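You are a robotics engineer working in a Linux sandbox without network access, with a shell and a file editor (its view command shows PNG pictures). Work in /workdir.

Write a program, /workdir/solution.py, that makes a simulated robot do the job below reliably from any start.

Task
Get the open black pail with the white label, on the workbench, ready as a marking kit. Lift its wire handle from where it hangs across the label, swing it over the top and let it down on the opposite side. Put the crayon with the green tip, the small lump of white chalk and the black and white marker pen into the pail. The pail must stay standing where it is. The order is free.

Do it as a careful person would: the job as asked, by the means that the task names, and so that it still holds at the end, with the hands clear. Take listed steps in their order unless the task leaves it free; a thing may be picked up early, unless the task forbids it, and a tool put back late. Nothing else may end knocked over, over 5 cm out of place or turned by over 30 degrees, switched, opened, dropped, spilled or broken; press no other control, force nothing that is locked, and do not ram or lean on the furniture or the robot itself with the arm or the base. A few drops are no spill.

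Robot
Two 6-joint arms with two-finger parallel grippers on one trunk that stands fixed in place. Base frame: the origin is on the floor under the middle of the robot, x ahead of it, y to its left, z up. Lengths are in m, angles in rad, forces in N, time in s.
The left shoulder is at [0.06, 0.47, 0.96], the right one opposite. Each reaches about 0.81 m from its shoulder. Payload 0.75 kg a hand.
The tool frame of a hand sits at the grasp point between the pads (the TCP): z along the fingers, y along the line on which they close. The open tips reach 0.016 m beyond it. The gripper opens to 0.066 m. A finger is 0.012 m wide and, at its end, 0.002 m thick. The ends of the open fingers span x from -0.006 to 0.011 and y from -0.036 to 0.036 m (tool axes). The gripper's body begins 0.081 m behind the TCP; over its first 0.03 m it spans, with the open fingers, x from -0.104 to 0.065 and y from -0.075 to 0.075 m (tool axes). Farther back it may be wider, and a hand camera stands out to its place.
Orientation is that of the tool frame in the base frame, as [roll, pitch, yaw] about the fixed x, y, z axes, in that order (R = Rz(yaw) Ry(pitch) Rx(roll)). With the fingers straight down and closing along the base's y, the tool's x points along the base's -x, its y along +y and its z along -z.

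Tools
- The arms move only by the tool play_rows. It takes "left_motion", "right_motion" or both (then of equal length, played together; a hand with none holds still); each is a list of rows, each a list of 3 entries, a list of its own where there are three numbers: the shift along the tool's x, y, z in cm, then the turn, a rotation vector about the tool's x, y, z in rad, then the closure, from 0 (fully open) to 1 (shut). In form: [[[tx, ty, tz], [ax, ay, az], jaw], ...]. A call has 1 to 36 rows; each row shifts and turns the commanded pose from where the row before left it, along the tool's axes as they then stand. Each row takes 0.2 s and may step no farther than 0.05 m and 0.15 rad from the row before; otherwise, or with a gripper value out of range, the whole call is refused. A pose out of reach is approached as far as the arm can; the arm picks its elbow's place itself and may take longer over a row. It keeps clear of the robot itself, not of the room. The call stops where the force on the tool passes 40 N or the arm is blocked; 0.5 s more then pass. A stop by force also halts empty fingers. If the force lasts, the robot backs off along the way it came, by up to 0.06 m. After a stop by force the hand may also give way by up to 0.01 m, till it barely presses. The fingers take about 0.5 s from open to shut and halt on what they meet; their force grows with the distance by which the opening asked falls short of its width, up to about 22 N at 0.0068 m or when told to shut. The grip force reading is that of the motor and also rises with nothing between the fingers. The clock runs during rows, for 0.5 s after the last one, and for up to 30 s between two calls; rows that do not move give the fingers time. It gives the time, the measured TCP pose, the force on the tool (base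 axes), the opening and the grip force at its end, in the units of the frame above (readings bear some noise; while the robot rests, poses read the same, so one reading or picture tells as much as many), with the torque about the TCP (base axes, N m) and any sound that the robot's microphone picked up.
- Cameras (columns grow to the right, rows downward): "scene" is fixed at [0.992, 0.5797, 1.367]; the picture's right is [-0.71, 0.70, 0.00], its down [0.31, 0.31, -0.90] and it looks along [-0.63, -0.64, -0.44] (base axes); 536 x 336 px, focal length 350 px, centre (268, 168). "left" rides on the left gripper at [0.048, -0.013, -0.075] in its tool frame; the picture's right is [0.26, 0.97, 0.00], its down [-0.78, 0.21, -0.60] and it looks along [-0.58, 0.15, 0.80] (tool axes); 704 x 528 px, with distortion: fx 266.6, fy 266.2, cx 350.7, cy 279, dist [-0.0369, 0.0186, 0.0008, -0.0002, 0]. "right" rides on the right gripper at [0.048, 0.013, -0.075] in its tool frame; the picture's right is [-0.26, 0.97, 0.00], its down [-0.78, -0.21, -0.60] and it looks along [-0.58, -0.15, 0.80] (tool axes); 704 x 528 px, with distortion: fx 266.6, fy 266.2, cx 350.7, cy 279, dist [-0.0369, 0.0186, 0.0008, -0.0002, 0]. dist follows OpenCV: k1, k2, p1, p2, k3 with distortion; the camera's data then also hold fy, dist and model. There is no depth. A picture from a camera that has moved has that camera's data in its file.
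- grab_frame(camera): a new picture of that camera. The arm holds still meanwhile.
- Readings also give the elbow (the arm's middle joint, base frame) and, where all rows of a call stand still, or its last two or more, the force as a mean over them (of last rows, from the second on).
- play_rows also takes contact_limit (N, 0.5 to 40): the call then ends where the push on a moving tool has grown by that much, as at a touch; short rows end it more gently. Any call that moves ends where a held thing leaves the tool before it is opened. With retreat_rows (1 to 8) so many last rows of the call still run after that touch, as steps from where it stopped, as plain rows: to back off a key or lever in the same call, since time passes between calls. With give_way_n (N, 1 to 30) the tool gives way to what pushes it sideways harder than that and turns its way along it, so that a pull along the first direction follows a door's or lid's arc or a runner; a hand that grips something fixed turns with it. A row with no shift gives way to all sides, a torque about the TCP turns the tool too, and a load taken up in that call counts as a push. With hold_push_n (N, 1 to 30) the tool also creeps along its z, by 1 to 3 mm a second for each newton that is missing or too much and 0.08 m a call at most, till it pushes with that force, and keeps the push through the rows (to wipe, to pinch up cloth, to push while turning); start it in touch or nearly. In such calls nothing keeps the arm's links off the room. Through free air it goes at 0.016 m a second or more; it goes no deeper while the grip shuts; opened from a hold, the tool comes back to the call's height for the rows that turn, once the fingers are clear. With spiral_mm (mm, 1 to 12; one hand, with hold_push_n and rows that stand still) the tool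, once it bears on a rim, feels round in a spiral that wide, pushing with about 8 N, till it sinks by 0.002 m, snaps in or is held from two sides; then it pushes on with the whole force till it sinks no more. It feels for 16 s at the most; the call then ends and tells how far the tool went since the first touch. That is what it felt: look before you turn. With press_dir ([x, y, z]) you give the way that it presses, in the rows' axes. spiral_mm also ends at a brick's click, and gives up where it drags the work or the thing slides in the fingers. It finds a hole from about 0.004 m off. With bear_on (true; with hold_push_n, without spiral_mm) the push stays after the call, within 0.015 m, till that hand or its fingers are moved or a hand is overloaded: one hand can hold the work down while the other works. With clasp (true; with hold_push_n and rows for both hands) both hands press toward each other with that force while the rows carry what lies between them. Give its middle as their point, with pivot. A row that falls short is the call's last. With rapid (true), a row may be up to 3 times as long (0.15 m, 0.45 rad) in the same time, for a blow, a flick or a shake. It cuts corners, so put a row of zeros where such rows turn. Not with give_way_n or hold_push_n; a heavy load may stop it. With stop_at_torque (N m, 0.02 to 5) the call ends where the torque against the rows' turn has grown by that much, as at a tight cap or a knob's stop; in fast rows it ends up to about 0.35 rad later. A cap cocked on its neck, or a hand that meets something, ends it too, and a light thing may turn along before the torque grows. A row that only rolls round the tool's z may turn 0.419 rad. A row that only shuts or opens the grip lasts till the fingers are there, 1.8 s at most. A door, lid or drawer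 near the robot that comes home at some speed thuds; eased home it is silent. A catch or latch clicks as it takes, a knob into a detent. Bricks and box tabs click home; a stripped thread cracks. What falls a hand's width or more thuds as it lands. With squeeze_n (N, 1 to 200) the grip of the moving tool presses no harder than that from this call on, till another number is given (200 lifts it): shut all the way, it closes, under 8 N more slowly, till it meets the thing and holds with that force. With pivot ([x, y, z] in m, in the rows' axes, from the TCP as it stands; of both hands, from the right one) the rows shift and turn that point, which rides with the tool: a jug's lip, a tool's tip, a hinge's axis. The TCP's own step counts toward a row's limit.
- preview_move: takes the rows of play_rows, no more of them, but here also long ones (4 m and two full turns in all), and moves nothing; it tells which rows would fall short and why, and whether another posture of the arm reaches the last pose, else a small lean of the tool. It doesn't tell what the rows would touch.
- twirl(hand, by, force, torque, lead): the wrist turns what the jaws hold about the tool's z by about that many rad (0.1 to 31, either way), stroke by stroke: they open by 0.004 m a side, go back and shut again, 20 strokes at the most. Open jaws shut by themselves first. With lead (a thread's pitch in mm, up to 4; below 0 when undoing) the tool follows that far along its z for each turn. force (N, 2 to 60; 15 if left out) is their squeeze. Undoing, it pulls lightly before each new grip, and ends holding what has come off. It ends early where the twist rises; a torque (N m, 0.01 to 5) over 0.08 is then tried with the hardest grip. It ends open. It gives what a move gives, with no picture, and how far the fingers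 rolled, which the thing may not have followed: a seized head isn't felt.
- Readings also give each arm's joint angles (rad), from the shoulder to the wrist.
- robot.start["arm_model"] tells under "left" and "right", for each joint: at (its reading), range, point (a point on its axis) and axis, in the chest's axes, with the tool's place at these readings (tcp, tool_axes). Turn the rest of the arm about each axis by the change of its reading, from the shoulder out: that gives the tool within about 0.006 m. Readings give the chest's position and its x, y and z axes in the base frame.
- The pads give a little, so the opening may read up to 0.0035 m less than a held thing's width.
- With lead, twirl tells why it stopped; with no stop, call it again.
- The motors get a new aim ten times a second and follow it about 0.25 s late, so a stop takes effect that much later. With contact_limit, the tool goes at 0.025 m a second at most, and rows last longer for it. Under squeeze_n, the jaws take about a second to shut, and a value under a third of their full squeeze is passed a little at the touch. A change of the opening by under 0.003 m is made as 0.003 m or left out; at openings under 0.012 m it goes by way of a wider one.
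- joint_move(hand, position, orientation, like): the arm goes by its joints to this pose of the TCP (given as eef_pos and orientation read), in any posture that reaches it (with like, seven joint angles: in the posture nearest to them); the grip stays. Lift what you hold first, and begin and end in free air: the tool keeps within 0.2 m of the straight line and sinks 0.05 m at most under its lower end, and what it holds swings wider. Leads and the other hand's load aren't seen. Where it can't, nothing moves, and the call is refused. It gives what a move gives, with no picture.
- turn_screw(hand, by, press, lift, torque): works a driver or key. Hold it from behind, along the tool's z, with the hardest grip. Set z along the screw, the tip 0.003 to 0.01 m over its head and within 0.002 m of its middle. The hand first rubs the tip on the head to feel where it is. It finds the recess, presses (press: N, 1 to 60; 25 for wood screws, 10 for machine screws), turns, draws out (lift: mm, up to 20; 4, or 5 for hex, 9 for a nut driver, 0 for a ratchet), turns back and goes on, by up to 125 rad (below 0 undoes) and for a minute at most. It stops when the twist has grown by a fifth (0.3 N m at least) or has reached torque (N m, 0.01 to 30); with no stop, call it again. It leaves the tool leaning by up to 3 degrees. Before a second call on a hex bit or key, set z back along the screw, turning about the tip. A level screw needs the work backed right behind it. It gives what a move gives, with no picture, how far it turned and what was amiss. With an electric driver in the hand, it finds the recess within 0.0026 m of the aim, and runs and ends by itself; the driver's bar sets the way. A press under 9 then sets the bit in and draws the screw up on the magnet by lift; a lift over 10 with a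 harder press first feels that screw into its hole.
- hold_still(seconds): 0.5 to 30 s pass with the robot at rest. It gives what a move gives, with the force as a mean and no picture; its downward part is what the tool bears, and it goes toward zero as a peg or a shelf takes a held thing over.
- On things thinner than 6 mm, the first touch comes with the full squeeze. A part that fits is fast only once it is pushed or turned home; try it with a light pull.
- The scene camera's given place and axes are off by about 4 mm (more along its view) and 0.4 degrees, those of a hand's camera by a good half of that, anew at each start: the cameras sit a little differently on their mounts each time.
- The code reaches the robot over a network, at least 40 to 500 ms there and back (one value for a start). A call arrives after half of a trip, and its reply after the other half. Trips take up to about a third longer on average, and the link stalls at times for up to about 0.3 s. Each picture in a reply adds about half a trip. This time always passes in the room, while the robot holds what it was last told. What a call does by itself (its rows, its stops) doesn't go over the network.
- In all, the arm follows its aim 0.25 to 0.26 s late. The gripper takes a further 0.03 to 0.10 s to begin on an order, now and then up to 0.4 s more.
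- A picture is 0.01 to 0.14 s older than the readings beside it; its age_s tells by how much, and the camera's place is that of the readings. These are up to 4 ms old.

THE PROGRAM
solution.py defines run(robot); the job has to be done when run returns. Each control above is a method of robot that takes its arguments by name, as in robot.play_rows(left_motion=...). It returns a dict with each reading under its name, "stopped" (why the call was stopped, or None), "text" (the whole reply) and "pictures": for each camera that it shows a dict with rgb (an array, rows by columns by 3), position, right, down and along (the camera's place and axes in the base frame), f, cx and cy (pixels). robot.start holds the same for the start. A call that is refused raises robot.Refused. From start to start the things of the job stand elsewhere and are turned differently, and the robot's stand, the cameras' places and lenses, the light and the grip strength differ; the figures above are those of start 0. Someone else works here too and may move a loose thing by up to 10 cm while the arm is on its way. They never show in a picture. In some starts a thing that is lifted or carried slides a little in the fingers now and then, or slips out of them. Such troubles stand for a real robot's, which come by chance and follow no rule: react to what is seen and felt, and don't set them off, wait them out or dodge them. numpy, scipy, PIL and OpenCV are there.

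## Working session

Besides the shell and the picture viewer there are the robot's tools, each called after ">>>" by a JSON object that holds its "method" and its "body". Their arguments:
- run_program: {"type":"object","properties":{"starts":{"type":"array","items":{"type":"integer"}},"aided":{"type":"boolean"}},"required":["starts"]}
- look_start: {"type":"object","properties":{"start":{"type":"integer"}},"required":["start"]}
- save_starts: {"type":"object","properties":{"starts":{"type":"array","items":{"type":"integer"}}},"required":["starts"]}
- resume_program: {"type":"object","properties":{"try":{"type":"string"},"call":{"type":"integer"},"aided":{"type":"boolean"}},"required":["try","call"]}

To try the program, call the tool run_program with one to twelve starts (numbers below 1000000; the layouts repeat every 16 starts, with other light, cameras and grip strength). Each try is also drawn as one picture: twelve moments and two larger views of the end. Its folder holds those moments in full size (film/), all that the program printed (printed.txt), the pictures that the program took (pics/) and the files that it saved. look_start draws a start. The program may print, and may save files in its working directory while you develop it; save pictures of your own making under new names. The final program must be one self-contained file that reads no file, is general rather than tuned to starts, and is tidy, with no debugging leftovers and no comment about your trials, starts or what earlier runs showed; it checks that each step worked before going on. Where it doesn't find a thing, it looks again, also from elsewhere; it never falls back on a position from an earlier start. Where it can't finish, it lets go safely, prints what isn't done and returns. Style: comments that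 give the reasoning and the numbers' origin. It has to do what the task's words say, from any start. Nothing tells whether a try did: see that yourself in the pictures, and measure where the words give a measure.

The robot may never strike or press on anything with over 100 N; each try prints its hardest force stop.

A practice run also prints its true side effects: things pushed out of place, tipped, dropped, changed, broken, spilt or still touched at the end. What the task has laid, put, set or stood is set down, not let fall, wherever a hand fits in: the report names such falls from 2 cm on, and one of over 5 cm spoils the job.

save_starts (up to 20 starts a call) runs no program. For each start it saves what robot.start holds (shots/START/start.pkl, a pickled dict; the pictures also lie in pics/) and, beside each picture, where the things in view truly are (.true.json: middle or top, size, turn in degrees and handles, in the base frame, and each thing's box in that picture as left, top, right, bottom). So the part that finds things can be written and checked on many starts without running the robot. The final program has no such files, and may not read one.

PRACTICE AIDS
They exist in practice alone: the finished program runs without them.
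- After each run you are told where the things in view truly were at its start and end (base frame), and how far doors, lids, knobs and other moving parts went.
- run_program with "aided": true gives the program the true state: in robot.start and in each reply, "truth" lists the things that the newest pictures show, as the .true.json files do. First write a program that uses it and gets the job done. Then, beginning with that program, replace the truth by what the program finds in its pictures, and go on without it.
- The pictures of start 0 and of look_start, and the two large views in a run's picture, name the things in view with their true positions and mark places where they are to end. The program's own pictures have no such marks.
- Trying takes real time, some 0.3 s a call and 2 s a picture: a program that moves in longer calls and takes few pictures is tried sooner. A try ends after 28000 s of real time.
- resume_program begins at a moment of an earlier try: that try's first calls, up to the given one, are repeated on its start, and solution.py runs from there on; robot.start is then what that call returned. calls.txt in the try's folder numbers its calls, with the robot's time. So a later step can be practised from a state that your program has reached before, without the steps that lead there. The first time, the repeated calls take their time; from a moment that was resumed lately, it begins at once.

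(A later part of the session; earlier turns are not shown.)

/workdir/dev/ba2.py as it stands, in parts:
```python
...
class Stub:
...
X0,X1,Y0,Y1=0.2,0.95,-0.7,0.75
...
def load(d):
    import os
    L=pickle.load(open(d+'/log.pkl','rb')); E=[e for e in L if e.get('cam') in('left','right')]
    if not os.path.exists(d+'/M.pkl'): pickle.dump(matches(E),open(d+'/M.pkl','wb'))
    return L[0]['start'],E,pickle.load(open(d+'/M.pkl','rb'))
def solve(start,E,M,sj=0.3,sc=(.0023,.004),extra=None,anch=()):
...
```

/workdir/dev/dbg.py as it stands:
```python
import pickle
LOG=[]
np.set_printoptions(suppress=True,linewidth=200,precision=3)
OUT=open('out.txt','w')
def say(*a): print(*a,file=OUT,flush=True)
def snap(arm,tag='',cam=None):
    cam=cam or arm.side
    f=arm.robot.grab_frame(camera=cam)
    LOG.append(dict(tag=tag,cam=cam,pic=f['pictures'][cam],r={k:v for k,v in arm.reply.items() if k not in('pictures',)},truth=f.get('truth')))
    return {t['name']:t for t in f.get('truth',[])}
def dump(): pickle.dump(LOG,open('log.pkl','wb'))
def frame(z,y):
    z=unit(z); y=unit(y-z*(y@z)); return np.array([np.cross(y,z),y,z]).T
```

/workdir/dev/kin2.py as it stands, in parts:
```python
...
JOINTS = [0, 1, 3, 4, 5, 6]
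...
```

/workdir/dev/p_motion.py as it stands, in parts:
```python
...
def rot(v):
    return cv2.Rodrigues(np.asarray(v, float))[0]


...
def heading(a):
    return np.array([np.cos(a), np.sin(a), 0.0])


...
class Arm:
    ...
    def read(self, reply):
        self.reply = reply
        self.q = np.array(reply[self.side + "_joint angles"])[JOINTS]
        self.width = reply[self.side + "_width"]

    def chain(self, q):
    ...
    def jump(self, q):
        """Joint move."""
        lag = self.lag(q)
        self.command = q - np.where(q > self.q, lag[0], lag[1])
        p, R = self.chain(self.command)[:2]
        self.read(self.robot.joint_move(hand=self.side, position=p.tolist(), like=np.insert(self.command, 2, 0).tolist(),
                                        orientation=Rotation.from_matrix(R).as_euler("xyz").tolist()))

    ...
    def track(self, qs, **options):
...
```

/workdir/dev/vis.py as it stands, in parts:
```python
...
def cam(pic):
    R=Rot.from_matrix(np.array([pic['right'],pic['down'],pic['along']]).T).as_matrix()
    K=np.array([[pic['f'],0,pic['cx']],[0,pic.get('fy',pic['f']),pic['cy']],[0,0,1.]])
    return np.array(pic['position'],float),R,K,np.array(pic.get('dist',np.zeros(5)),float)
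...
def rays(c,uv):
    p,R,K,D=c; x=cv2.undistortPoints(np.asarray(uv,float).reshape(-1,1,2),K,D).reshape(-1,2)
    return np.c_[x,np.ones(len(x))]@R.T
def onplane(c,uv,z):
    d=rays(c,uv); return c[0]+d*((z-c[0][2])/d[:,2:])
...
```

View /workdir/m.png

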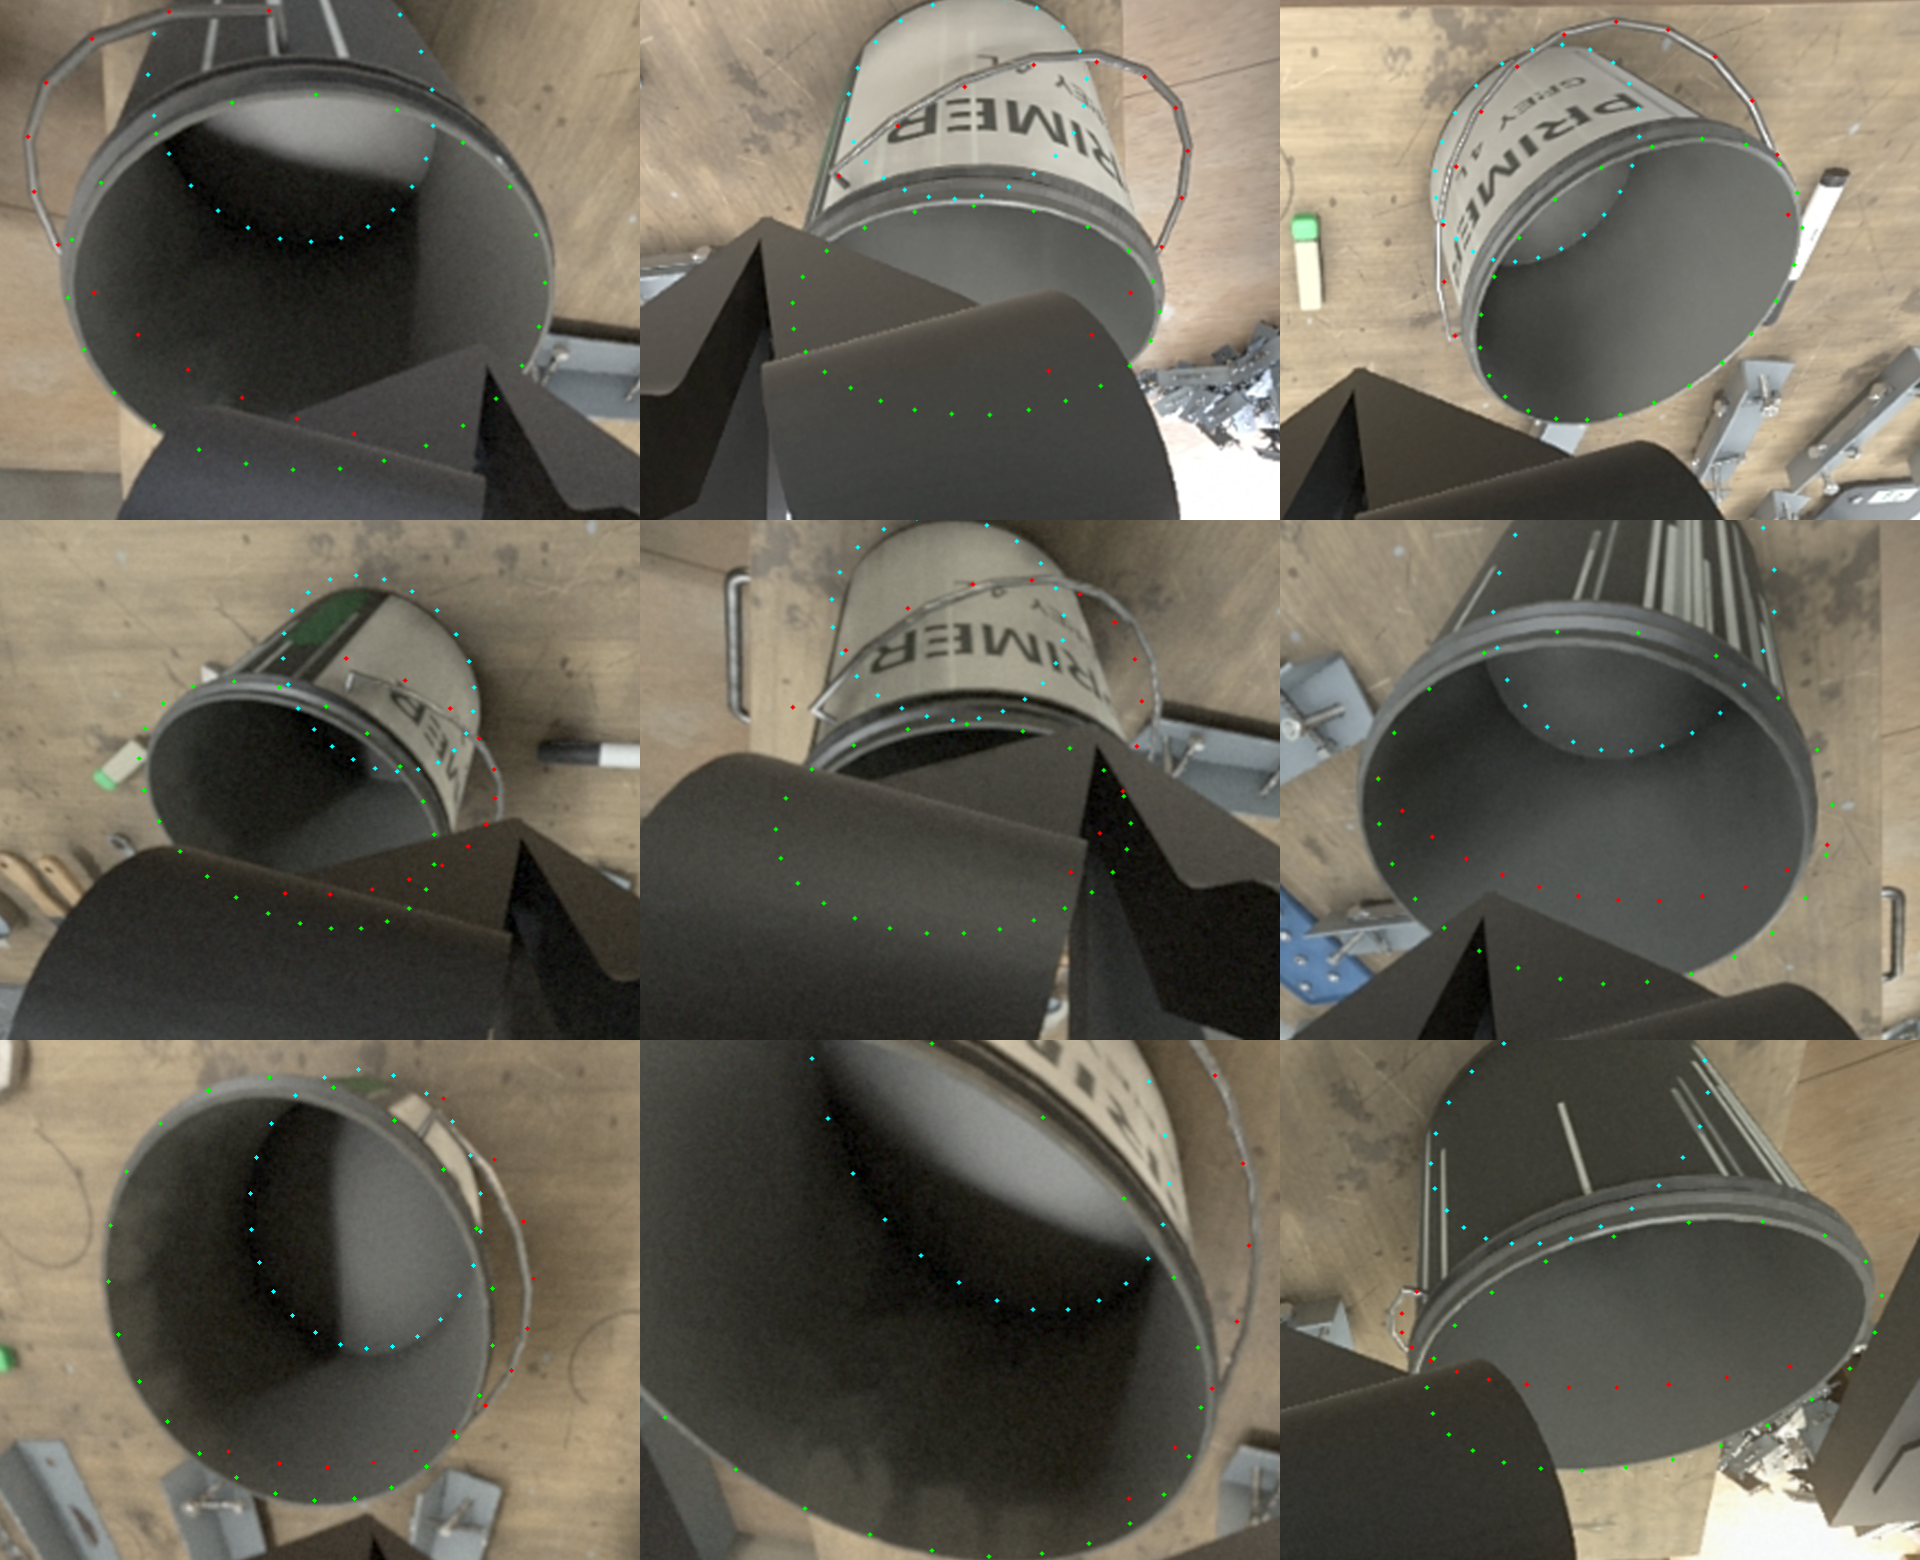

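```bash
cd /workdir; cat > dev/ba3.py <<'E'
import sys; sys.path.insert(0,'/workdir/dev')
from ba2 import *
np.set_printoptions(precision=2)
def torques(A,q):
    p,R,P,a=A.chain(q)
    ms=[(1,(P[1]+P[2])/2,.8),(2,P[2]*.7+P[4]*.3,.35),(3,P[2]*.3+P[4]*.7,.4),(4,P[4]*.75+p*.25,.25),(5,p-R[:,2]*.09-R[:,0]*.0,.55)]
    return np.array([sum(a[j]@np.cross(c-P[j],[0,0,-9.8*m]) for k,c,m in ms if k>=j) for j in range(6)])
def solve3(start,E,M,terms,sj=0.1,anch=True,sc=(.0023,.004)):
    A={h:Arm(Stub(start),h) for h in('left','right')}; n=len(E)
    Q=[np.array(e['r'][e['cam']+'_joint angles'])[JOINTS] for e in E]; mount=[]
    for e,q in zip(E,Q):
        p,R=A[e['cam']].chain(q)[:2]; c=cam(e['pic']); mount.append((R.T@(c[0]-p),R.T@c[1]))
    if 'avg' in terms:
        for h in A:
            ids=[i for i in range(n) if E[i]['cam']==h]; m=np.mean([mount[i][0] for i in ids],0); r=Rot.from_matrix([mount[i][1] for i in ids]).mean().as_matrix()
            for i in ids: mount[i]=(m,r)
    B=[];I=np.eye(6)
    for i,(e,q) in enumerate(zip(E,Q)):
        prev=Q[i-1] if i and E[i-1]['cam']==e['cam'] else np.array([0.,-0.3,1.6,0,1.6,0]); t=torques(A[e['cam']],q); b=[np.zeros(6)]
        if 'sag' in terms: b+=[I[j]*t[j] for j in(1,2,3,4)]
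        if 'lash' in terms: b+=[I[j]*np.sign(q-prev)[j] for j in(0,5)]
        if 'lash2' in terms: b+=[I[j]*np.sign(q-prev)[j] for j in(1,2,3,4)]
        if 'load' in terms: b+=[I[j]*np.tanh(t[j]/.03) for j in(3,)]
        if 'gain' in terms: b+=[I[j]*q[j] for j in range(6)]
        B.append(np.array(b))
    k=len(B[0]); N=24+6*n+k; x=np.zeros(N)
    sig=np.r_[np.tile(np.r_[np.full(6,.05),[sc[0]]*3,[sc[1]]*3],2),np.tile(np.radians(sj)*np.ones(6),n),np.full(k,.03)]
    def state(i):
        e=E[i]; b=0 if e['cam']=='left' else 12
        p,R,P,a=A[e['cam']].chain(Q[i]+x[b:b+6]+x[24+6*i:30+6*i]+x[-k:]@B[i]); c=cam(e['pic'])
        c=(p+R@(mount[i][0]+x[b+6:b+9]),R@rot(x[b+9:b+12])@mount[i][1],c[2],c[3])
        W=np.zeros((N,3));V=np.zeros((N,3))
        for s in(b,24+6*i): W[s:s+6]=a;V[s:s+6]=np.cross(P,a)
        W[-k:]=B[i]@a; V[-k:]=B[i]@np.cross(P,a)
        V[b+6:b+9]=R.T; W[b+9:b+12]=R.T; V[b+9:b+12]=np.cross(c[0],R.T)
        return c,W,V,p,R
    def pts(S,uv,X,z=.8):
        c,W,V=S[:3]; d=rays(c,uv); t=(z-c[0][2])/d[:,2]; X0=c[0]+d*t[:,None]; d=(X-c[0])/t[:,None]
        D=np.cross(W[None],X[:,None])+V; D=D[...,:2]-D[...,2:]*(d[:,:2]/d[:,2:])[:,None]
        return X0[:,:2],D.transpose(0,2,1),t/266*np.linalg.norm(d,axis=1)/np.abs(d[:,2])
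    for it in range(8):
        S=[state(i) for i in range(n)]; H=np.diag(1/sig**2); g=x/sig**2; cost=0
        for i,j,a,b in M:
            Y=(onplane(S[i][0],a,.8)+onplane(S[j][0],b,.8))/2;Xa,Ja,sa=pts(S[i],a,Y);Xb,Jb,sb=pts(S[j],b,Y); s=0.3*np.hypot(np.hypot(sa,sb),.0007); r=(Xa-Xb)/s[:,None]
            w=1/np.sqrt(1+(r**2).sum(1)/(4 if it>2 else 400)); J=((Ja-Jb)*(w/s)[:,None,None]).reshape(-1,N); H+=J.T@J; g+=J.T@(r*w[:,None]).ravel(); cost+=4*np.log1p((r**2).sum(1)/4).sum()
        x-=np.linalg.solve(H,g)
    S=[state(i) for i in range(n)]
    err=[]
    for e,s in zip(E,S):
        f=e['pic']['rgb'].astype(float)+1; m=((f[...,1]>1.3*f[...,0])&(f[...,1]>1.3*f[...,2])&(f[...,1]>60)).astype(np.uint8); t=[t for t in e['truth'] if 'crayon' in t['name']]
        if not t: continue
        t=t[0]; c=np.array(t['centre'])-.029*heading(np.radians(t['yaw'])); v,u=np.nonzero(m)
        if len(u)<30: continue
        P=onplane(s[0],np.c_[u,v],.809); P=P[np.linalg.norm(P-c,axis=1)<.03]
        if len(P)>100 and e['tag']=='survey': err.append((P.mean(0)-c)[:2])
    return x,S,cost,((x/sig)**2)[24:-k].sum(),x[-k+1:] if k>1 else [],np.median(err,0)*1000
if __name__=='__main__':
  for d in ['013_start2','014_start17','014_start22','014_start25','014_start31']:
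    start,E,M=load('runs/'+d); print(d)
    for terms in eval(sys.argv[1]):
        x,S,c,pc,xs,err=solve3(start,E,M,terms)
        print('  %-22s cost %.0f noise %.0f err'%(terms,c,pc),err.round(1),np.degrees(xs),'cam',(x[6:9]*1e3).round(),(x[18:21]*1e3).round())
E
python3 dev/ba3.py "['','avg','avg sag','avg sag lash','avg sag lash2','avg sag load','avg sag gain']"
```

```text
013_start2
                         cost 6677 noise 91 err [ 0.3 -2.8] [] cam [ 3. -0. -6.] [ 2.  0. -4.]
  avg                    cost 6683 noise 154 err [ 1.4 -1.6] [] cam [ 3.  1. -6.] [ 1.  1. -4.]
  avg sag                cost 6669 noise 124 err [ 1.2 -1.8] [ 0.06  0.13 -1.03 -0.37] cam [ 3.  1. -7.] [ 1.  1. -5.]
  avg sag lash           cost 6667 noise 119 err [ 1.4 -1.7] [ 0.06  0.13 -0.95 -0.37  0.01  0.08] cam [ 2.  1. -6.] [ 1.  1. -4.]
  avg sag lash2          cost 6663 noise 112 err [ 1.3 -1.9] [ 0.04  0.08 -0.79  0.22  0.02  0.09  0.03  0.05  0.05  0.11] cam [ 2.  1. -6.] [ 1.  1. -4.]
  avg sag load           cost 6669 noise 124 err [ 1.2 -1.8] [ 0.06  0.13 -1.11 -0.37  0.01] cam [ 3.  1. -7.] [ 1.  1. -5.]
  avg sag gain           cost 6646 noise 101 err [ 1.3 -2. ] [ 0.11  0.13  0.78 -0.16  0.23 -0.1   0.37  0.71  0.35  0.06] cam [ 2.  1. -7.] [ 1.  1. -4.]
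014_start17
                         cost 3618 noise 20 err [-0.8  4.7] [] cam [ 5.  0. -3.] [ 0.  0. -0.]
  avg                    cost 3627 noise 30 err [1.2 4.7] [] cam [ 4. -0. -3.] [-1.  0. -1.]
  avg sag                cost 3624 noise 27 err [1.2 5. ] [ 0.01  0.15 -0.23 -0.3 ] cam [ 4. -0. -3.] [-1.  0. -1.]
  avg sag lash           cost 3622 noise 26 err [1.1 5.1] [ 0.01  0.15 -0.28 -0.32  0.03  0.05] cam [ 4. -0. -3.] [-1.  0. -1.]
  avg sag lash2          cost 3619 noise 25 err [1.2 5.1] [-0.    0.15 -0.23 -0.21  0.03  0.06  0.04  0.02  0.02  0.04] cam [ 4. -0. -3.] [-1.  0. -1.]
  avg sag load           cost 3624 noise 27 err [1.2 5. ] [ 0.01  0.15 -0.36 -0.3   0.02] cam [ 4. -0. -3.] [-1.  0. -1.]
  avg sag gain           cost 3620 noise 24 err [1.2 4.6] [-0.07  0.2  -0.31 -0.32 -0.08  0.48  0.09  0.01  0.16  0.03] cam [ 4. -0. -3.] [-1.  0. -1.]
014_start22
                         cost 3636 noise 53 err [ 3.2 -0.6] [] cam [ 2.  1. -2.] [ 1.  2. -7.]
  avg                    cost 3622 noise 65 err [2.9 0.4] [] cam [ 3.  1. -3.] [ 2.  2. -8.]
  avg sag                cost 3615 noise 58 err [2.9 0.6] [-0.02  0.19 -0.38 -0.46] cam [ 3.  1. -3.] [ 2.  2. -8.]
  avg sag lash           cost 3614 noise 56 err [2.8 0.6] [-0.01  0.18 -0.4  -0.46  0.03  0.04] cam [ 3.  1. -3.] [ 2.  2. -8.]
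  avg sag lash2          cost 3609 noise 47 err [2.7 0.7] [-0.04  0.15  0.07 -0.52  0.05  0.03  0.05  0.04  0.1  -0.03] cam [ 3.  1. -3.] [ 2.  2. -8.]
  avg sag load           cost 3614 noise 58 err [2.9 0.6] [-0.02  0.18 -0.11 -0.46 -0.05] cam [ 3.  1. -3.] [ 2.  2. -8.]
  avg sag gain           cost 3609 noise 54 err [2.8 0.8] [-0.11  0.15  0.21 -0.52 -0.1   0.44 -0.23  0.22 -0.16  0.03] cam [ 3.  1. -3.] [ 2.  2. -8.]
014_start25
                         cost 4611 noise 27 err [11.8 -0.1] [] cam [-4.  2. -0.] [2. 1. 1.]
  avg                    cost 4643 noise 77 err [12.6 -0.3] [] cam [-3.  2. -2.] [2. 0. 0.]
  avg sag                cost 4629 noise 67 err [12.6 -0.1] [ 0.05  0.19 -0.32 -0.78] cam [-3.  2. -2.] [2. 0. 0.]
  avg sag lash           cost 4623 noise 56 err [12.6 -0.2] [ 0.06  0.2  -0.38 -0.7   0.04  0.12] cam [-3.  1. -2.] [2. 0. 0.]
  avg sag lash2          cost 4620 noise 55 err [12.6 -0.5] [ 0.05  0.16 -0.23 -0.47  0.04  0.12  0.02  0.02  0.05  0.06] cam [-3.  1. -2.] [2. 0. 0.]
  avg sag load           cost 4629 noise 67 err [12.6 -0.2] [ 0.05  0.19 -0.24 -0.79 -0.02] cam [-3.  2. -2.] [2. 0. 0.]
  avg sag gain           cost 4619 noise 45 err [12.8 -1.1] [ 0.04  0.22  0.19 -0.52  0.2   0.26  0.41  0.26  0.29  0.11] cam [-3.  2. -2.] [ 2.  0. -0.]
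014_start31
                         cost 5244 noise 37 err [ 1.7 -1.5] [] cam [-0. -0.  2.] [ 4.  2. -2.]
  avg                    cost 5263 noise 80 err [ 0.7 -2.2] [] cam [ 0. -0.  1.] [ 4.  1. -4.]
  avg sag                cost 5258 noise 78 err [ 1.  -2.3] [ 0.01  0.24  0.03 -0.64] cam [ 0. -0.  1.] [ 4.  1. -4.]
  avg sag lash           cost 5257 noise 66 err [ 1.  -2.3] [ 0.01  0.25 -0.02 -0.68  0.03  0.1 ] cam [ 0. -0.  1.] [ 4.  1. -4.]
  avg sag lash2          cost 5255 noise 64 err [ 1.1 -2.3] [ 0.01  0.14  0.17 -0.61  0.03  0.1   0.    0.05  0.05  0.01] cam [ 0. -0.  1.] [ 4.  1. -4.]
  avg sag load           cost 5258 noise 78 err [ 0.9 -2.3] [ 0.01  0.24 -0.1  -0.64  0.02] cam [ 0. -0.  1.] [ 4.  1. -4.]
  avg sag gain           cost 5257 noise 63 err [ 1.1 -2.4] [-0.23  0.31 -0.   -0.77 -0.13  1.27  0.11  0.03  0.03  0.09] cam [ 0. -1.  2.] [ 4.  1. -4.]
```

```bash
cd /workdir; python3 - <<'E'
s=open('dev/ba3.py').read()
s=s.replace("        x-=np.linalg.solve(H,g)\n","""        if 'anch' in terms and it>1:
          for e,st in zip(E,S):
            f=e['pic']['rgb'].astype(float)+1; m=((f[...,1]>1.3*f[...,0])&(f[...,1]>1.3*f[...,2])&(f[...,1]>60)).astype(np.uint8); t=[t for t in e['truth'] if 'crayon' in t['name']]
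            if not t or e['tag']!='survey': continue
            t=t[0]; c=np.array(t['centre'])-.029*heading(np.radians(t['yaw'])); v,u=np.nonzero(m)
            if len(u)<30: continue
            P=onplane(st[0],np.c_[u,v],.809); ok=np.linalg.norm(P-c,axis=1)<.03
            if ok.sum()>100:
                X,J,_=pts(st,np.c_[u,v][ok].mean(0)[None],c[None],.809); H+=J[0].T@J[0]/.001**2; g+=J[0].T@(X[0]-c[:2])/.001**2
        x-=np.linalg.solve(H,g)
""")
s=s.replace("(x[18:21]*1e3).round())","(x[18:21]*1e3).round(),np.degrees(x[:6]).round(1),np.degrees(x[12:18]).round(1))\n        print('      tcp err',[tuple(((S[i][3]-E[i]['r'][E[i]['cam']+'_eef_pos'])*1000).round().astype(int).tolist()) for i in (0,2,5,7,10,12,15,17)])")
open('dev/ba3.py','w').write(s)
E
python3 dev/ba3.py "['sag','sag anch']"
```

```text
013_start2
  sag                    cost 6670 noise 86 err [ 0.2 -2.9] [ 0.04 -0.04 -0.53  0.02] cam [ 3. -0. -6.] [ 2.  0. -4.] [ 1.6  0.8 -0.7 -4.4 -0.6 -2.1] [ 0.4 -0.1  0.1 -1.5 -0.3  0. ]
      tcp err [(8, 3, 3), (5, -4, -4), (8, -4, 1), (-1, -4, -8), (2, -2, 1), (2, 0, 1), (3, 1, 1), (1, 1, -1)]
  sag anch               cost 6681 noise 93 err [ 0.4 -1.2] [ 0.03 -0.01 -0.44 -0.06] cam [ 3. -0. -6.] [ 2.  0. -4.] [ 1.5  0.6 -0.5 -4.4 -0.6 -2.1] [ 0.6  0.1 -0.3 -1.5 -0.2  0. ]
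      tcp err [(7, 4, 2), (5, -3, -3), (7, -3, 1), (-2, -3, -8), (3, -1, 1), (2, 1, 0), (3, 2, 1), (2, 3, -1)]
014_start17
  sag                    cost 3618 noise 19 err [-0.8  4.8] [ 0.01  0.04 -0.06 -0.2 ] cam [ 5.  0. -3.] [ 0.  0. -0.] [ 0.6  0.2 -0.2 -3.1  0.8  0.1] [-0.2 -0.2  0.2  2.4 -1.2  4.9]
      tcp err [(0, 8, 0), (2, 5, -2), (-6, -4, -4), (-3, 0, -3), (0, 8, 0), (-2, 6, 2), (3, 4, 5), (1, 4, 2)]
  sag anch               cost 3622 noise 26 err [-0.6  3. ] [ 0.02 -0.04 -0.14 -0.01] cam [ 5. -0. -4.] [ 0.  0. -1.] [ 0.6  0.2 -0.1 -3.   0.8  0.1] [-0.3 -0.4  0.6  2.4 -1.2  4.9]
      tcp err [(1, 8, 0), (2, 4, -2), (-5, -4, -4), (-2, 0, -3), (0, 6, 0), (-2, 5, 2), (3, 3, 5), (2, 3, 2)]
014_start22
  sag                    cost 3624 noise 52 err [ 3.4 -0.4] [-0.05  0.1   0.11 -0.44] cam [ 2.  1. -2.] [ 1.  2. -6.] [-0.8  0.5 -0.8  3.  -0.4 -0.7] [-1.  -0.4  0.5  1.8 -1.2  1.6]
      tcp err [(1, -7, 1), (0, -3, 3), (4, -4, 2), (-1, 1, -3), (1, 1, -1), (2, -2, 1), (0, -1, 0), (-2, -1, -2)]
  sag anch               cost 3637 noise 54 err [ 1.6 -0.4] [-0.04  0.13  0.12 -0.47] cam [ 2.  1. -2.] [ 1.  2. -6.] [-0.7  0.3 -0.7  3.  -0.4 -0.7] [-0.8 -0.7  0.7  1.8 -1.2  1.7]
      tcp err [(0, -7, 1), (-1, -4, 3), (3, -5, 2), (-2, 1, -3), (0, 1, -2), (1, -2, 1), (-2, -1, 0), (-4, -1, -2)]
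014_start25
  sag                    cost 4606 noise 23 err [11.8  0. ] [ 0.02  0.1  -0.18 -0.6 ] cam [-4.  2. -0.] [2. 1. 1.] [-0.4  0.  -0.6  0.5 -0.7 -1.5] [ 1.   0.  -0.7 -2.4 -2.8  1.5]
      tcp err [(3, -1, 1), (5, 0, 2), (4, 0, -1), (2, -1, -1), (11, 1, 5), (7, 8, 4), (8, 0, -3), (7, 15, 4)]
  sag anch               cost 4660 noise 62 err [ 7.7 -0.1] [ 0.02  0.01 -0.32 -0.58] cam [-4.  2. -1.] [1. 0. 2.] [-0.1  0.  -0.   0.5 -0.8 -1.3] [ 1.1 -0.5  0.4 -2.4 -2.9  1.8]
      tcp err [(2, -3, 1), (3, -2, 0), (2, -1, -1), (1, -2, -1), (8, 1, 4), (5, 7, 4), (5, 0, -2), (3, 15, 4)]
014_start31
  sag                    cost 5245 noise 36 err [ 1.7 -1.5] [0.   0.01 0.08 0.12] cam [-0. -0.  2.] [ 4.  2. -2.] [-0.4 -0.3  0.   2.  -0.4  2.3] [-0.6 -0.3 -0.1  0.4  1.1 -0.5]
      tcp err [(-1, -5, 2), (-2, -3, 4), (1, -4, 2), (0, -3, 1), (-3, -3, 1), (0, -6, 2), (-1, -4, 1), (-2, -2, 1)]
  sag anch               cost 5244 noise 40 err [ 0.8 -1. ] [-0.   -0.05  0.02  0.23] cam [-0.  0.  2.] [ 4.  2. -2.] [-0.4 -0.4  0.4  2.  -0.5  2.3] [-0.5 -0.3  0.2  0.4  1.  -0.4]
      tcp err [(-2, -4, 1), (-3, -3, 3), (1, -4, 2), (-1, -3, 1), (-3, -3, 1), (0, -6, 1), (-2, -3, 1), (-2, -2, 1)]
```

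```bash
cd /workdir; python3 - <<'E'
s=open('dev/ba3.py').read()
s=s.replace("k=len(B[0]); N=24+6*n+k;","k=len(B[0]); N=24+6*n+12+k; o=24+6*n;")
s=s.replace("np.full(k,.03)]","np.tile([.005 if 'base' in terms else 1e-6]*3+[.01 if 'tilt' in terms else 1e-6]*3,2),np.full(k,.03)]")
s=s.replace("        c=(p+R@(mount[i][0]","        bb=o+b//2; G=rot(x[bb+3:bb+6]); sh=A[e['cam']].points[0]*[1,1,0]+[0,0,.83]; p=G@(p-sh)+sh+x[bb:bb+3]; R=G@R\n        c=(p+R@(mount[i][0]")
s=s.replace("        W[-k:]=B[i]@a;","        V[bb:bb+3]=np.eye(3); W[bb+3:bb+6]=np.eye(3); V[bb+3:bb+6]=np.cross(sh,np.eye(3))\n        W[-k:]=B[i]@a;")
s=s.replace("((x/sig)**2)[24:-k].sum()","((x/sig)**2)[24:o].sum()")
s=s.replace("        print('      tcp err'","        o=24+6*len(E); print('      base',(x[o:o+3]*1e3).round(1),np.degrees(x[o+3:o+6]),(x[o+6:o+9]*1e3).round(1),np.degrees(x[o+9:o+12]))\n        if 0: print('      tcp err'")
open('dev/ba3.py','w').write(s)
E
python3 dev/ba3.py "['anch','base anch','base tilt anch']"
```

```text
013_start2
  anch                   cost 6687 noise 97 err [ 0.5 -1.1] [] cam [ 3. -0. -6.] [ 2.  0. -4.] [ 1.5  0.8 -0.6 -4.4 -0.6 -2.1] [ 0.6  0.3 -0.3 -1.5 -0.2  0. ]
      base [-0. -0.  0.] [ 0. -0. -0.] [0. 0. 0.] [-0. -0.  0.]
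  base anch              cost 6615 noise 34 err [0.5 0.7] [] cam [ 3. -0. -4.] [ 2.  0. -2.] [ 1.1  0.8 -0.7 -4.4 -0.5 -2.4] [ 0.3 -0.2  0.1 -1.5 -0.2 -0.3]
      base [-2.3 -1.5  0.8] [ 0. -0. -0.] [ 0.9  4.9 -0.1] [-0. -0.  0.]
  base tilt anch         cost 6609 noise 15 err [0.5 0.8] [] cam [ 2. -0. -4.] [ 2.  0. -1.] [ 1.1  0.8 -0.3 -4.1 -0.6 -2.3] [ 0.5 -0.2  0.1 -1.4 -0.2 -0.3]
      base [-0.8 -1.3  0.2] [ 0.18 -0.48 -0.04] [ 1.8  3.5 -0.3] [-0.07 -0.04  0.02]
014_start17
  anch                   cost 3622 noise 26 err [-0.6  3.1] [] cam [ 5. -0. -4.] [ 0.  0. -1.] [ 0.6  0.4 -0.3 -3.1  0.8  0.1] [-0.3 -0.3  0.4  2.4 -1.2  4.9]
      base [ 0. -0.  0.] [ 0.  0. -0.] [-0.  0.  0.] [-0. -0. -0.]
  base anch              cost 3613 noise 14 err [0.  0.1] [] cam [ 5.  0. -3.] [0. 0. 0.] [ 0.7  0.3 -0.2 -3.1  0.8  0.1] [-0.6 -0.2  0.4  2.4 -1.2  4.8]
      base [ 2.9 -3.5  0.7] [ 0.  0. -0.] [-0.3 -1.5  0.8] [ 0. -0. -0.]
  base tilt anch         cost 3608 noise 8 err [0.  0.1] [] cam [ 5.  0. -3.] [0. 0. 1.] [ 0.7 -0.  -0.1 -2.9  0.8  0.1] [-0.6 -0.1  0.4  2.4 -1.2  4.7]
      base [ 2.7 -3.1  0.2] [ 0.22  0.16 -0.03] [-0.1 -1.5  0.8] [ 0.05 -0.09 -0.02]
014_start22
  anch                   cost 3648 noise 54 err [ 1.5 -0.5] [] cam [ 2.  1. -2.] [ 1.  2. -6.] [-0.7  0.  -0.2  3.  -0.4 -0.7] [-0.9 -0.9  1.2  1.8 -1.3  1.7]
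      base [-0.  0. -0.] [-0. -0.  0.] [-0. -0. -0.] [ 0.  0. -0.]
  base anch              cost 3588 noise 23 err [ 0.1 -0.1] [] cam [ 2.  1. -3.] [ 1.  2. -6.] [-0.6  0.2 -0.4  3.  -0.4 -0.5] [-0.8 -0.3  0.6  1.8 -1.3  1.7]
      base [-2.9  4.3 -0.5] [-0. -0.  0.] [-4.1 -1.7  1.7] [-0.  0. -0.]
  base tilt anch         cost 3585 noise 15 err [ 0.1 -0.1] [] cam [ 2.  1. -3.] [ 1.  2. -7.] [-0.6  0.5 -0.5  2.9 -0.4 -0.5] [-0.7 -0.4  0.6  1.7 -1.3  1.7]
      base [-2.5  3.6 -0.1] [-0.29 -0.22  0.02] [-4.3 -1.7  1.7] [-0.02  0.05 -0.03]
014_start25
  anch                   cost 4666 noise 63 err [ 7.7 -0.2] [] cam [-4.  2. -1.] [1. 0. 2.] [-0.2  0.1 -0.   0.5 -0.9 -1.4] [ 1.1 -0.4  0.4 -2.4 -3.   1.8]
      base [-0. -0. -0.] [ 0. -0.  0.] [-0.  0. -0.] [-0. -0.  0.]
  base anch              cost 4602 noise 19 err [ 0.3 -0.2] [] cam [-4.  2. -0.] [2. 0. 1.] [-0.2  0.  -0.1  0.5 -0.8 -1.7] [ 0.5 -0.  -0.2 -2.3 -2.8  1.5]
      base [-5.5  0.9 -1. ] [ 0. -0.  0.] [-11.6   4.2  -0.9] [-0. -0.  0.]
  base tilt anch         cost 4599 noise 16 err [ 0.3 -0.2] [] cam [-4.  2. -0.] [1. 0. 1.] [-0.2  0.2 -0.1  0.5 -0.8 -1.7] [ 0.5  0.  -0.1 -2.2 -2.9  1.5]
      base [-4.8  0.8 -1.2] [-0.06 -0.24  0.01] [-10.6   3.7  -1.1] [-0.07 -0.2   0.02]
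014_start31
  anch                   cost 5244 noise 41 err [ 0.9 -1. ] [] cam [-0.  0.  2.] [ 4.  2. -2.] [-0.4 -0.4  0.2  2.  -0.5  2.3] [-0.5 -0.3  0.   0.4  1.  -0.4]
      base [-0.  0. -0.] [-0.  0.  0.] [-0. -0. -0.] [ 0.  0. -0.]
  base anch              cost 5240 noise 24 err [-0.4 -0.4] [] cam [-0. -0.  0.] [ 4.  2. -3.] [-0.3 -0.1 -0.2  2.  -0.4  2.4] [-0.4 -0.2 -0.2  0.4  1.1 -0.4]
      base [-2.6  2.4 -1.4] [-0.  0.  0.] [-1.8  0.  -0.6] [ 0.  0. -0.]
  base tilt anch         cost 5235 noise 14 err [-0.4 -0.4] [] cam [-0. -0. -0.] [ 4.  2. -3.] [-0.3 -0.2 -0.3  1.9 -0.4  2.4] [-0.4 -0.3 -0.2  0.2  1.1 -0.4]
      base [-3.3  1.7 -1.5] [-0.11  0.23  0.01] [-2.9  1.1 -0.5] [ 0.11  0.3  -0.02]
```

```bash
cd /workdir
cat > dev/f1.py <<'E'
import sys; sys.path.insert(0,'/workdir/dev')
from ba2 import *
import glob
np.set_printoptions(precision=2)
for d in ['013_start2','014_start17','014_start25']:
    start,E,M=load('runs/'+d); A={h:Arm(Stub(start),h) for h in('left','right')}
    prev=None
    for i,e in enumerate(E[:20:1]):
        h=e['cam']; q=np.array(e['r'][h+'_joint angles'])[JOINTS]; p,R,P,a=A[h].chain(q); J=np.vstack([np.cross(a,p-P).T,a.T])
        F=np.r_[e['r'][h+'_ft_force'],e['r'][h+'_moment']]
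        if i%10 and i%10<7: print(h[0],'q1,q2',q[1:3],'dir',np.sign(q-prev).astype(int),'|F| %.0f'%np.linalg.norm(F[:3]),'tau',J.T@F)
        prev=q
E
python3 dev/f1.py; python3 -c "
import pickle;s=pickle.load(open('/workdir/shots/0/start.pkl','rb'));print(s['arm_model']['left']['range']);print([k for k in s])"
```

```text
l q1,q2 [0.31 0.77] dir [ 1  1 -1 -1  1  1] |F| 18 tau [-0.37  1.72  4.17 -0.02  3.53 -0.05]
l q1,q2 [0.35 1.03] dir [-1  1  1  1 -1 -1] |F| 4 tau [ 0.62 -1.86 -1.33  0.19 -0.25  0.04]
l q1,q2 [0.19 1.44] dir [-1 -1  1  1 -1  1] |F| 21 tau [ 0.32 -0.47 -5.67  0.2  -3.82  0.01]
l q1,q2 [-0.22  2.03] dir [ 1 -1  1 -1 -1 -1] |F| 15 tau [-0.18  0.09 -4.56 -0.16 -2.55 -0.06]
l q1,q2 [0.27 1.82] dir [ 0  1 -1 -1  1 -1] |F| 7 tau [ 0.38 -2.58 -2.38 -0.08 -0.39  0.05]
l q1,q2 [0.03 2.28] dir [-1 -1  1  1 -1  1] |F| 15 tau [-0.48  1.2  -3.27  0.28 -1.08 -0.13]
r q1,q2 [0.3 0.8] dir [ 1  1 -1 -1  1  1] |F| 27 tau [-0.86  3.51  6.54 -0.11  4.66 -0.03]
r q1,q2 [0.34 1.03] dir [-1  1  1  1 -1 -1] |F| 8 tau [ 0.41 -3.02 -2.77  0.07 -0.8  -0.01]
r q1,q2 [0.19 1.43] dir [-1 -1  1  1 -1  1] |F| 21 tau [ 0.42 -0.8  -5.71  0.2  -3.68  0.  ]
r q1,q2 [-0.22  2.04] dir [ 1 -1  1 -1 -1 -1] |F| 15 tau [ 0.18 -0.3  -4.77 -0.04 -2.49 -0.04]
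r q1,q2 [0.41 1.56] dir [ 1  1 -1 -1  1 -1] |F| 8 tau [ 0.65 -2.84 -2.89 -0.29 -0.66  0.03]
r q1,q2 [0.35 1.74] dir [-1 -1  1  1 -1  1] |F| 19 tau [-0.26  1.   -4.4   0.21 -2.63 -0.1 ]
l q1,q2 [0.29 0.83] dir [ 1  1 -1 -1  1  1] |F| 26 tau [-0.23  2.57  5.87  0.18  4.4  -0.07]
l q1,q2 [0.35 1.03] dir [-1  1  1  1 -1 -1] |F| 8 tau [-0.1  -2.95 -2.63 -0.12 -0.72  0.  ]
l q1,q2 [0.19 1.43] dir [-1 -1  1  1 -1  1] |F| 20 tau [ 0.33 -0.48 -5.5   0.07 -3.68 -0.05]
l q1,q2 [-0.22  2.03] dir [ 1 -1  1 -1 -1 -1] |F| 15 tau [ 0.01  0.22 -4.25 -0.07 -2.34 -0.03]
l q1,q2 [-0.08  2.45] dir [-1  1  1  1 -1 -1] |F| 7 tau [-0.82 -2.   -2.07  0.28 -0.09 -0.03]
l q1,q2 [0.08 2.32] dir [ 1  1 -1 -1  1  1] |F| 10 tau [-1.56 -0.44  2.67  0.65  1.27  0.07]
r q1,q2 [0.3  0.81] dir [ 1  1 -1 -1  1  1] |F| 31 tau [-0.82  3.83  7.23  0.06  5.08 -0.07]
r q1,q2 [0.34 1.03] dir [-1  1  1  1 -1 -1] |F| 10 tau [ 0.17 -3.37 -3.22 -0.01 -1.02  0.01]
r q1,q2 [0.19 1.43] dir [-1 -1  1  1 -1  1] |F| 22 tau [ 0.21 -1.05 -6.32  0.17 -4.01 -0.  ]
r q1,q2 [-0.22  2.03] dir [ 1 -1  1 -1 -1 -1] |F| 16 tau [ 0.05 -0.03 -4.78 -0.04 -2.52 -0.02]
r q1,q2 [0.45 1.49] dir [ 1  1 -1  1  1 -1] |F| 18 tau [ 1.51  1.51  5.82 -0.63  3.84 -0.04]
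r q1,q2 [0.46 1.56] dir [ 1  1  1 -1  1  1] |F| 5 tau [-0.89 -2.2  -2.46  0.23 -1.14  0.03]
l q1,q2 [0.29 0.82] dir [ 1  1 -1 -1  1  1] |F| 28 tau [-0.48  3.55  6.62  0.18  4.57 -0.06]
l q1,q2 [0.35 1.02] dir [-1  1  1  1 -1 -1] |F| 6 tau [ 0.39 -2.87 -1.99  0.05 -0.16 -0.  ]
l q1,q2 [0.19 1.43] dir [-1 -1  1  1 -1  1] |F| 20 tau [ 0.3  -0.63 -5.4   0.03 -3.53 -0.06]
l q1,q2 [-0.22  2.04] dir [ 1 -1  1 -1 -1 -1] |F| 14 tau [ 0.37 -0.1  -4.39  0.06 -2.33 -0.03]
l q1,q2 [0.51 1.52] dir [ 1  1 -1 -1  1  1] |F| 11 tau [-1.23 -0.83  2.35  0.39  2.26  0.05]
l q1,q2 [0.2  2.08] dir [ 1 -1  1 -1 -1 -1] |F| 15 tau [ 0.91  1.27 -3.34 -0.64 -1.69 -0.07]
r q1,q2 [0.29 0.83] dir [ 1  1 -1  1  1  1] |F| 17 tau [0.1  1.32 3.9  0.08 3.33 0.01]
r q1,q2 [0.35 1.02] dir [-1  1  1  1 -1 -1] |F| 9 tau [ 0.29 -3.2  -3.12  0.04 -1.02  0.03]
r q1,q2 [0.19 1.44] dir [-1 -1  1  1 -1  1] |F| 19 tau [ 0.3  -0.11 -4.97  0.11 -3.49 -0.02]
r q1,q2 [-0.22  2.03] dir [ 1 -1  1 -1 -1 -1] |F| 16 tau [-0.74 -0.   -4.73 -0.15 -2.52  0.08]
r q1,q2 [0.46 1.59] dir [-1  1 -1  1  1  1] |F| 7 tau [-0.45 -2.75 -2.64  0.4  -0.37 -0.07]
r q1,q2 [0.12 2.09] dir [-1 -1  1  1 -1 -1] |F| 16 tau [-0.84  1.   -3.82  0.48 -2.04  0.11]
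[[-3.05433, 3.05433], [-1.81514, 1.22173], [0.0, 0.0], [0.03491, 3.10669], [-3.05433, 3.05433], [-1.8326, 2.19911], [-3.05433, 3.05433]]
['stopped', 'text', 'clock', 'left_eef_pos', 'left_orientation', 'left_ft_force', 'left_moment', 'left_width', 'left_grasp_force', 'left_joint angles', 'left_elbow', 'right_eef_pos', 'right_orientation', 'right_ft_force', 'right_moment', 'right_width', 'right_grasp_force', 'right_joint angles', 'right_elbow', 'chest position', 'chest axes', 'pictures', 'arm_model']
```

```bash
cd /workdir; cat dev/p_motion.py dev/kin2.py dev/dbg.py > solution.py; cat >> solution.py <<'E'
def run(robot):
  for side in('left','right'):
    A=Arm(robot,side); home=np.array([-0.0,-0.3,1.6,0,1.6,0]); A.jump(home)
    def q_at(q2): return np.array([0,1.25-(q2-.196)/2-.196,q2,0,0.9,0])
    def to(q,step=.1):
        n=int(np.ceil(np.abs(q-A.q).max()/step))+1; ok=A.track(np.linspace(A.q,q,n+1)[1:])
        if not ok: A.command=A.q.copy()
        return '%s q2=%.2f F=%.0f'%('ok' if ok else 'STOP',A.q[2],np.linalg.norm(A.reply[side+'_ft_force']))
    to(q_at(1.1)-[0,.15,0,0,0,0])
    for q2 in(.8,.7,.6,.5,.4,.3):
        o=np.array([0,.15,0,0,0,0])
        say(side,q2,'out',to(q_at(q2)-o),'| back',to(q_at(q2+.1)-o),'|',to(q_at(1.1)-o))
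    to(home)
E
```

```text
(no output)
```

>>> {"method": "run_program", "body": {"starts": [17,2], "aided": true}}

```text
start 17: the program ran to its end; ended at 78 s after 42 calls; force stops 3, the hardest at 40 N; side effects: none; picture: runs/015_start17/film.png
truly, at the start (base frame, m): wire handle of the pail middle [0.387, 0.158, 0.919], turned to -0.0 degrees (shut 0.0, open 170.0); marking crayon middle [0.565, -0.264, 0.808], turned 78.0 degrees; primer pail middle [0.444, 0.131, 0.889], turned 1.0 degrees; lump of chalk middle [0.609, -0.062, 0.807], turned -75.0 degrees; marker pen middle [0.56, 0.377, 0.809], turned 110.0 degrees
truly, at the end (base frame, m): wire handle of the pail middle [0.387, 0.158, 0.919], turned to -0.0 degrees (shut 0.0, open 170.0); marking crayon middle [0.565, -0.264, 0.808], turned 78.0 degrees; primer pail middle [0.444, 0.131, 0.889], turned 1.0 degrees; lump of chalk middle [0.609, -0.062, 0.807], turned -75.0 degrees; marker pen middle [0.56, 0.377, 0.809], turned 110.0 degrees; vice jaw middle [0.385, -0.65, 0.87], slid to -0.0 (shut 0.0, open 0.08); vice screw bar middle [0.31, -0.65, 0.846], turned to -0.0 degrees (shut 0.0, open 200.0)
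truly, parts that move: wire handle of the pail turns from 0 (shut) to 170 (open) degrees: -0 at the start, -0 to -0 on the way, -0 at the end; vice jaw slides from 0 (shut) to 80 (open) mm: -0 at the start, -0 to -0 on the way, -0 at the end; vice screw bar turns from 0 (shut) to 200 (open) degrees: -0 at the start, -0 to -0 on the way, -0 at the end; top left small parts cabinet drawer slides from 0 (shut) to 125 (open) mm: 0 at the start, 0 to 0 on the way, 0 at the end; second left small parts cabinet drawer slides from 0 (shut) to 125 (open) mm: 0 at the start, 0 to 0 on the way, 0 at the end; top second small parts cabinet drawer slides from 0 (shut) to 125 (open) mm: 0 at the start, 0 to 0 on the way, 0 at the end; second second small parts cabinet drawer slides from 0 (shut) to 125 (open) mm: 0 at the start, 0 to 0 on the way, 0 at the end; third left small parts cabinet drawer slides from 0 (shut) to 125 (open) mm: 0 at the start, 0 to 0 on the way, 0 at the end
STOP stopped in row 4 (right hand): the force on the tool passed its limit at 40 N (the readings are from after the stop); the commanded pose is now the measured one
STOP stopped in row 4 (right hand): the force on the tool passed its limit at 40 N (the readings are from after the stop); the commanded pose is now the measured one
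STOP stopped in row 4 (right hand): the force on the tool passed its limit at 40 N (the readings are from after the stop); the commanded pose is now the measured one

start 2: the program ran to its end; ended at 86 s after 42 calls; force stops 0; side effects: none; picture: runs/015_start2/film.png
truly, at the start (base frame, m): wire handle of the pail middle [0.412, 0.022, 0.919], turned to -0.0 degrees (shut 0.0, open 170.0); marking crayon middle [0.532, -0.122, 0.808], turned 1.0 degrees; primer pail middle [0.47, 0.045, 0.889], turned 48.0 degrees; lump of chalk middle [0.504, -0.181, 0.807], turned -137.0 degrees; marker pen middle [0.54, 0.29, 0.809], turned 8.0 degrees
truly, at the end (base frame, m): wire handle of the pail middle [0.412, 0.022, 0.919], turned to -0.0 degrees (shut 0.0, open 170.0); marking crayon middle [0.532, -0.122, 0.808], turned 1.0 degrees; primer pail middle [0.47, 0.045, 0.889], turned 48.0 degrees; lump of chalk middle [0.504, -0.181, 0.807], turned -137.0 degrees; marker pen middle [0.54, 0.29, 0.809], turned 8.0 degrees; vice jaw middle [0.385, -0.7, 0.87], slid to -0.0 (shut 0.0, open 0.08); vice screw bar middle [0.31, -0.7, 0.846], turned to -0.0 degrees (shut 0.0, open 200.0)
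truly, parts that move: wire handle of the pail turns from 0 (shut) to 170 (open) degrees: -0 at the start, -0 to -0 on the way, -0 at the end; vice jaw slides from 0 (shut) to 80 (open) mm: -0 at the start, -0 to -0 on the way, -0 at the end; vice screw bar turns from 0 (shut) to 200 (open) degrees: -0 at the start, -0 to -0 on the way, -0 at the end; top left small parts cabinet drawer slides from 0 (shut) to 125 (open) mm: 0 at the start, 0 to 0 on the way, 0 at the end; second left small parts cabinet drawer slides from 0 (shut) to 125 (open) mm: 0 at the start, 0 to 0 on the way, 0 at the end; top second small parts cabinet drawer slides from 0 (shut) to 125 (open) mm: 0 at the start, 0 to 0 on the way, 0 at the end; third left small parts cabinet drawer slides from 0 (shut) to 125 (open) mm: 0 at the start, 0 to 0 on the way, 0 at the end; second second small parts cabinet drawer slides from 0 (shut) to 125 (open) mm: 0 at the start, 0 to 0 on the way, 0 at the end
```

```bash
cd /workdir; cat runs/015_*/out.txt
```

```text
left 0.8 out ok q2=0.79 F=29 | back ok q2=0.90 F=32 | ok q2=1.10 F=25
left 0.7 out ok q2=0.71 F=31 | back ok q2=0.80 F=34 | ok q2=1.11 F=28
left 0.6 out ok q2=0.59 F=34 | back ok q2=0.71 F=38 | ok q2=1.09 F=27
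left 0.5 out ok q2=0.51 F=32 | back ok q2=0.60 F=37 | ok q2=1.09 F=26
left 0.4 out ok q2=0.39 F=6 | back ok q2=0.51 F=20 | ok q2=1.10 F=27
left 0.3 out ok q2=0.34 F=12 | back ok q2=0.41 F=33 | ok q2=1.10 F=28
right 0.8 out ok q2=0.80 F=30 | back ok q2=0.90 F=33 | ok q2=1.09 F=28
right 0.7 out ok q2=0.71 F=33 | back ok q2=0.82 F=37 | ok q2=1.10 F=27
right 0.6 out ok q2=0.59 F=34 | back STOP q2=0.65 F=30 | ok q2=1.09 F=29
right 0.5 out ok q2=0.45 F=35 | back STOP q2=0.58 F=12 | ok q2=1.09 F=28
right 0.4 out ok q2=0.33 F=10 | back STOP q2=0.48 F=27 | ok q2=1.11 F=28
right 0.3 out ok q2=0.28 F=17 | back ok q2=0.41 F=32 | ok q2=1.09 F=27
left 0.8 out ok q2=0.79 F=29 | back ok q2=0.91 F=33 | ok q2=1.11 F=27
left 0.7 out ok q2=0.71 F=33 | back ok q2=0.81 F=35 | ok q2=1.10 F=26
left 0.6 out ok q2=0.57 F=34 | back ok q2=0.69 F=38 | ok q2=1.11 F=25
left 0.5 out ok q2=0.50 F=32 | back ok q2=0.58 F=38 | ok q2=1.09 F=28
left 0.4 out ok q2=0.37 F=26 | back ok q2=0.52 F=41 | ok q2=1.11 F=24
left 0.3 out ok q2=0.29 F=16 | back ok q2=0.43 F=36 | ok q2=1.09 F=26
right 0.8 out ok q2=0.81 F=30 | back ok q2=0.90 F=30 | ok q2=1.10 F=28
right 0.7 out ok q2=0.71 F=30 | back ok q2=0.79 F=32 | ok q2=1.11 F=27
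right 0.6 out ok q2=0.60 F=33 | back ok q2=0.69 F=38 | ok q2=1.09 F=27
right 0.5 out ok q2=0.46 F=12 | back ok q2=0.60 F=35 | ok q2=1.11 F=26
right 0.4 out ok q2=0.28 F=17 | back ok q2=0.50 F=24 | ok q2=1.09 F=27
right 0.3 out ok q2=0.26 F=13 | back ok q2=0.42 F=6 | ok q2=1.10 F=25
```

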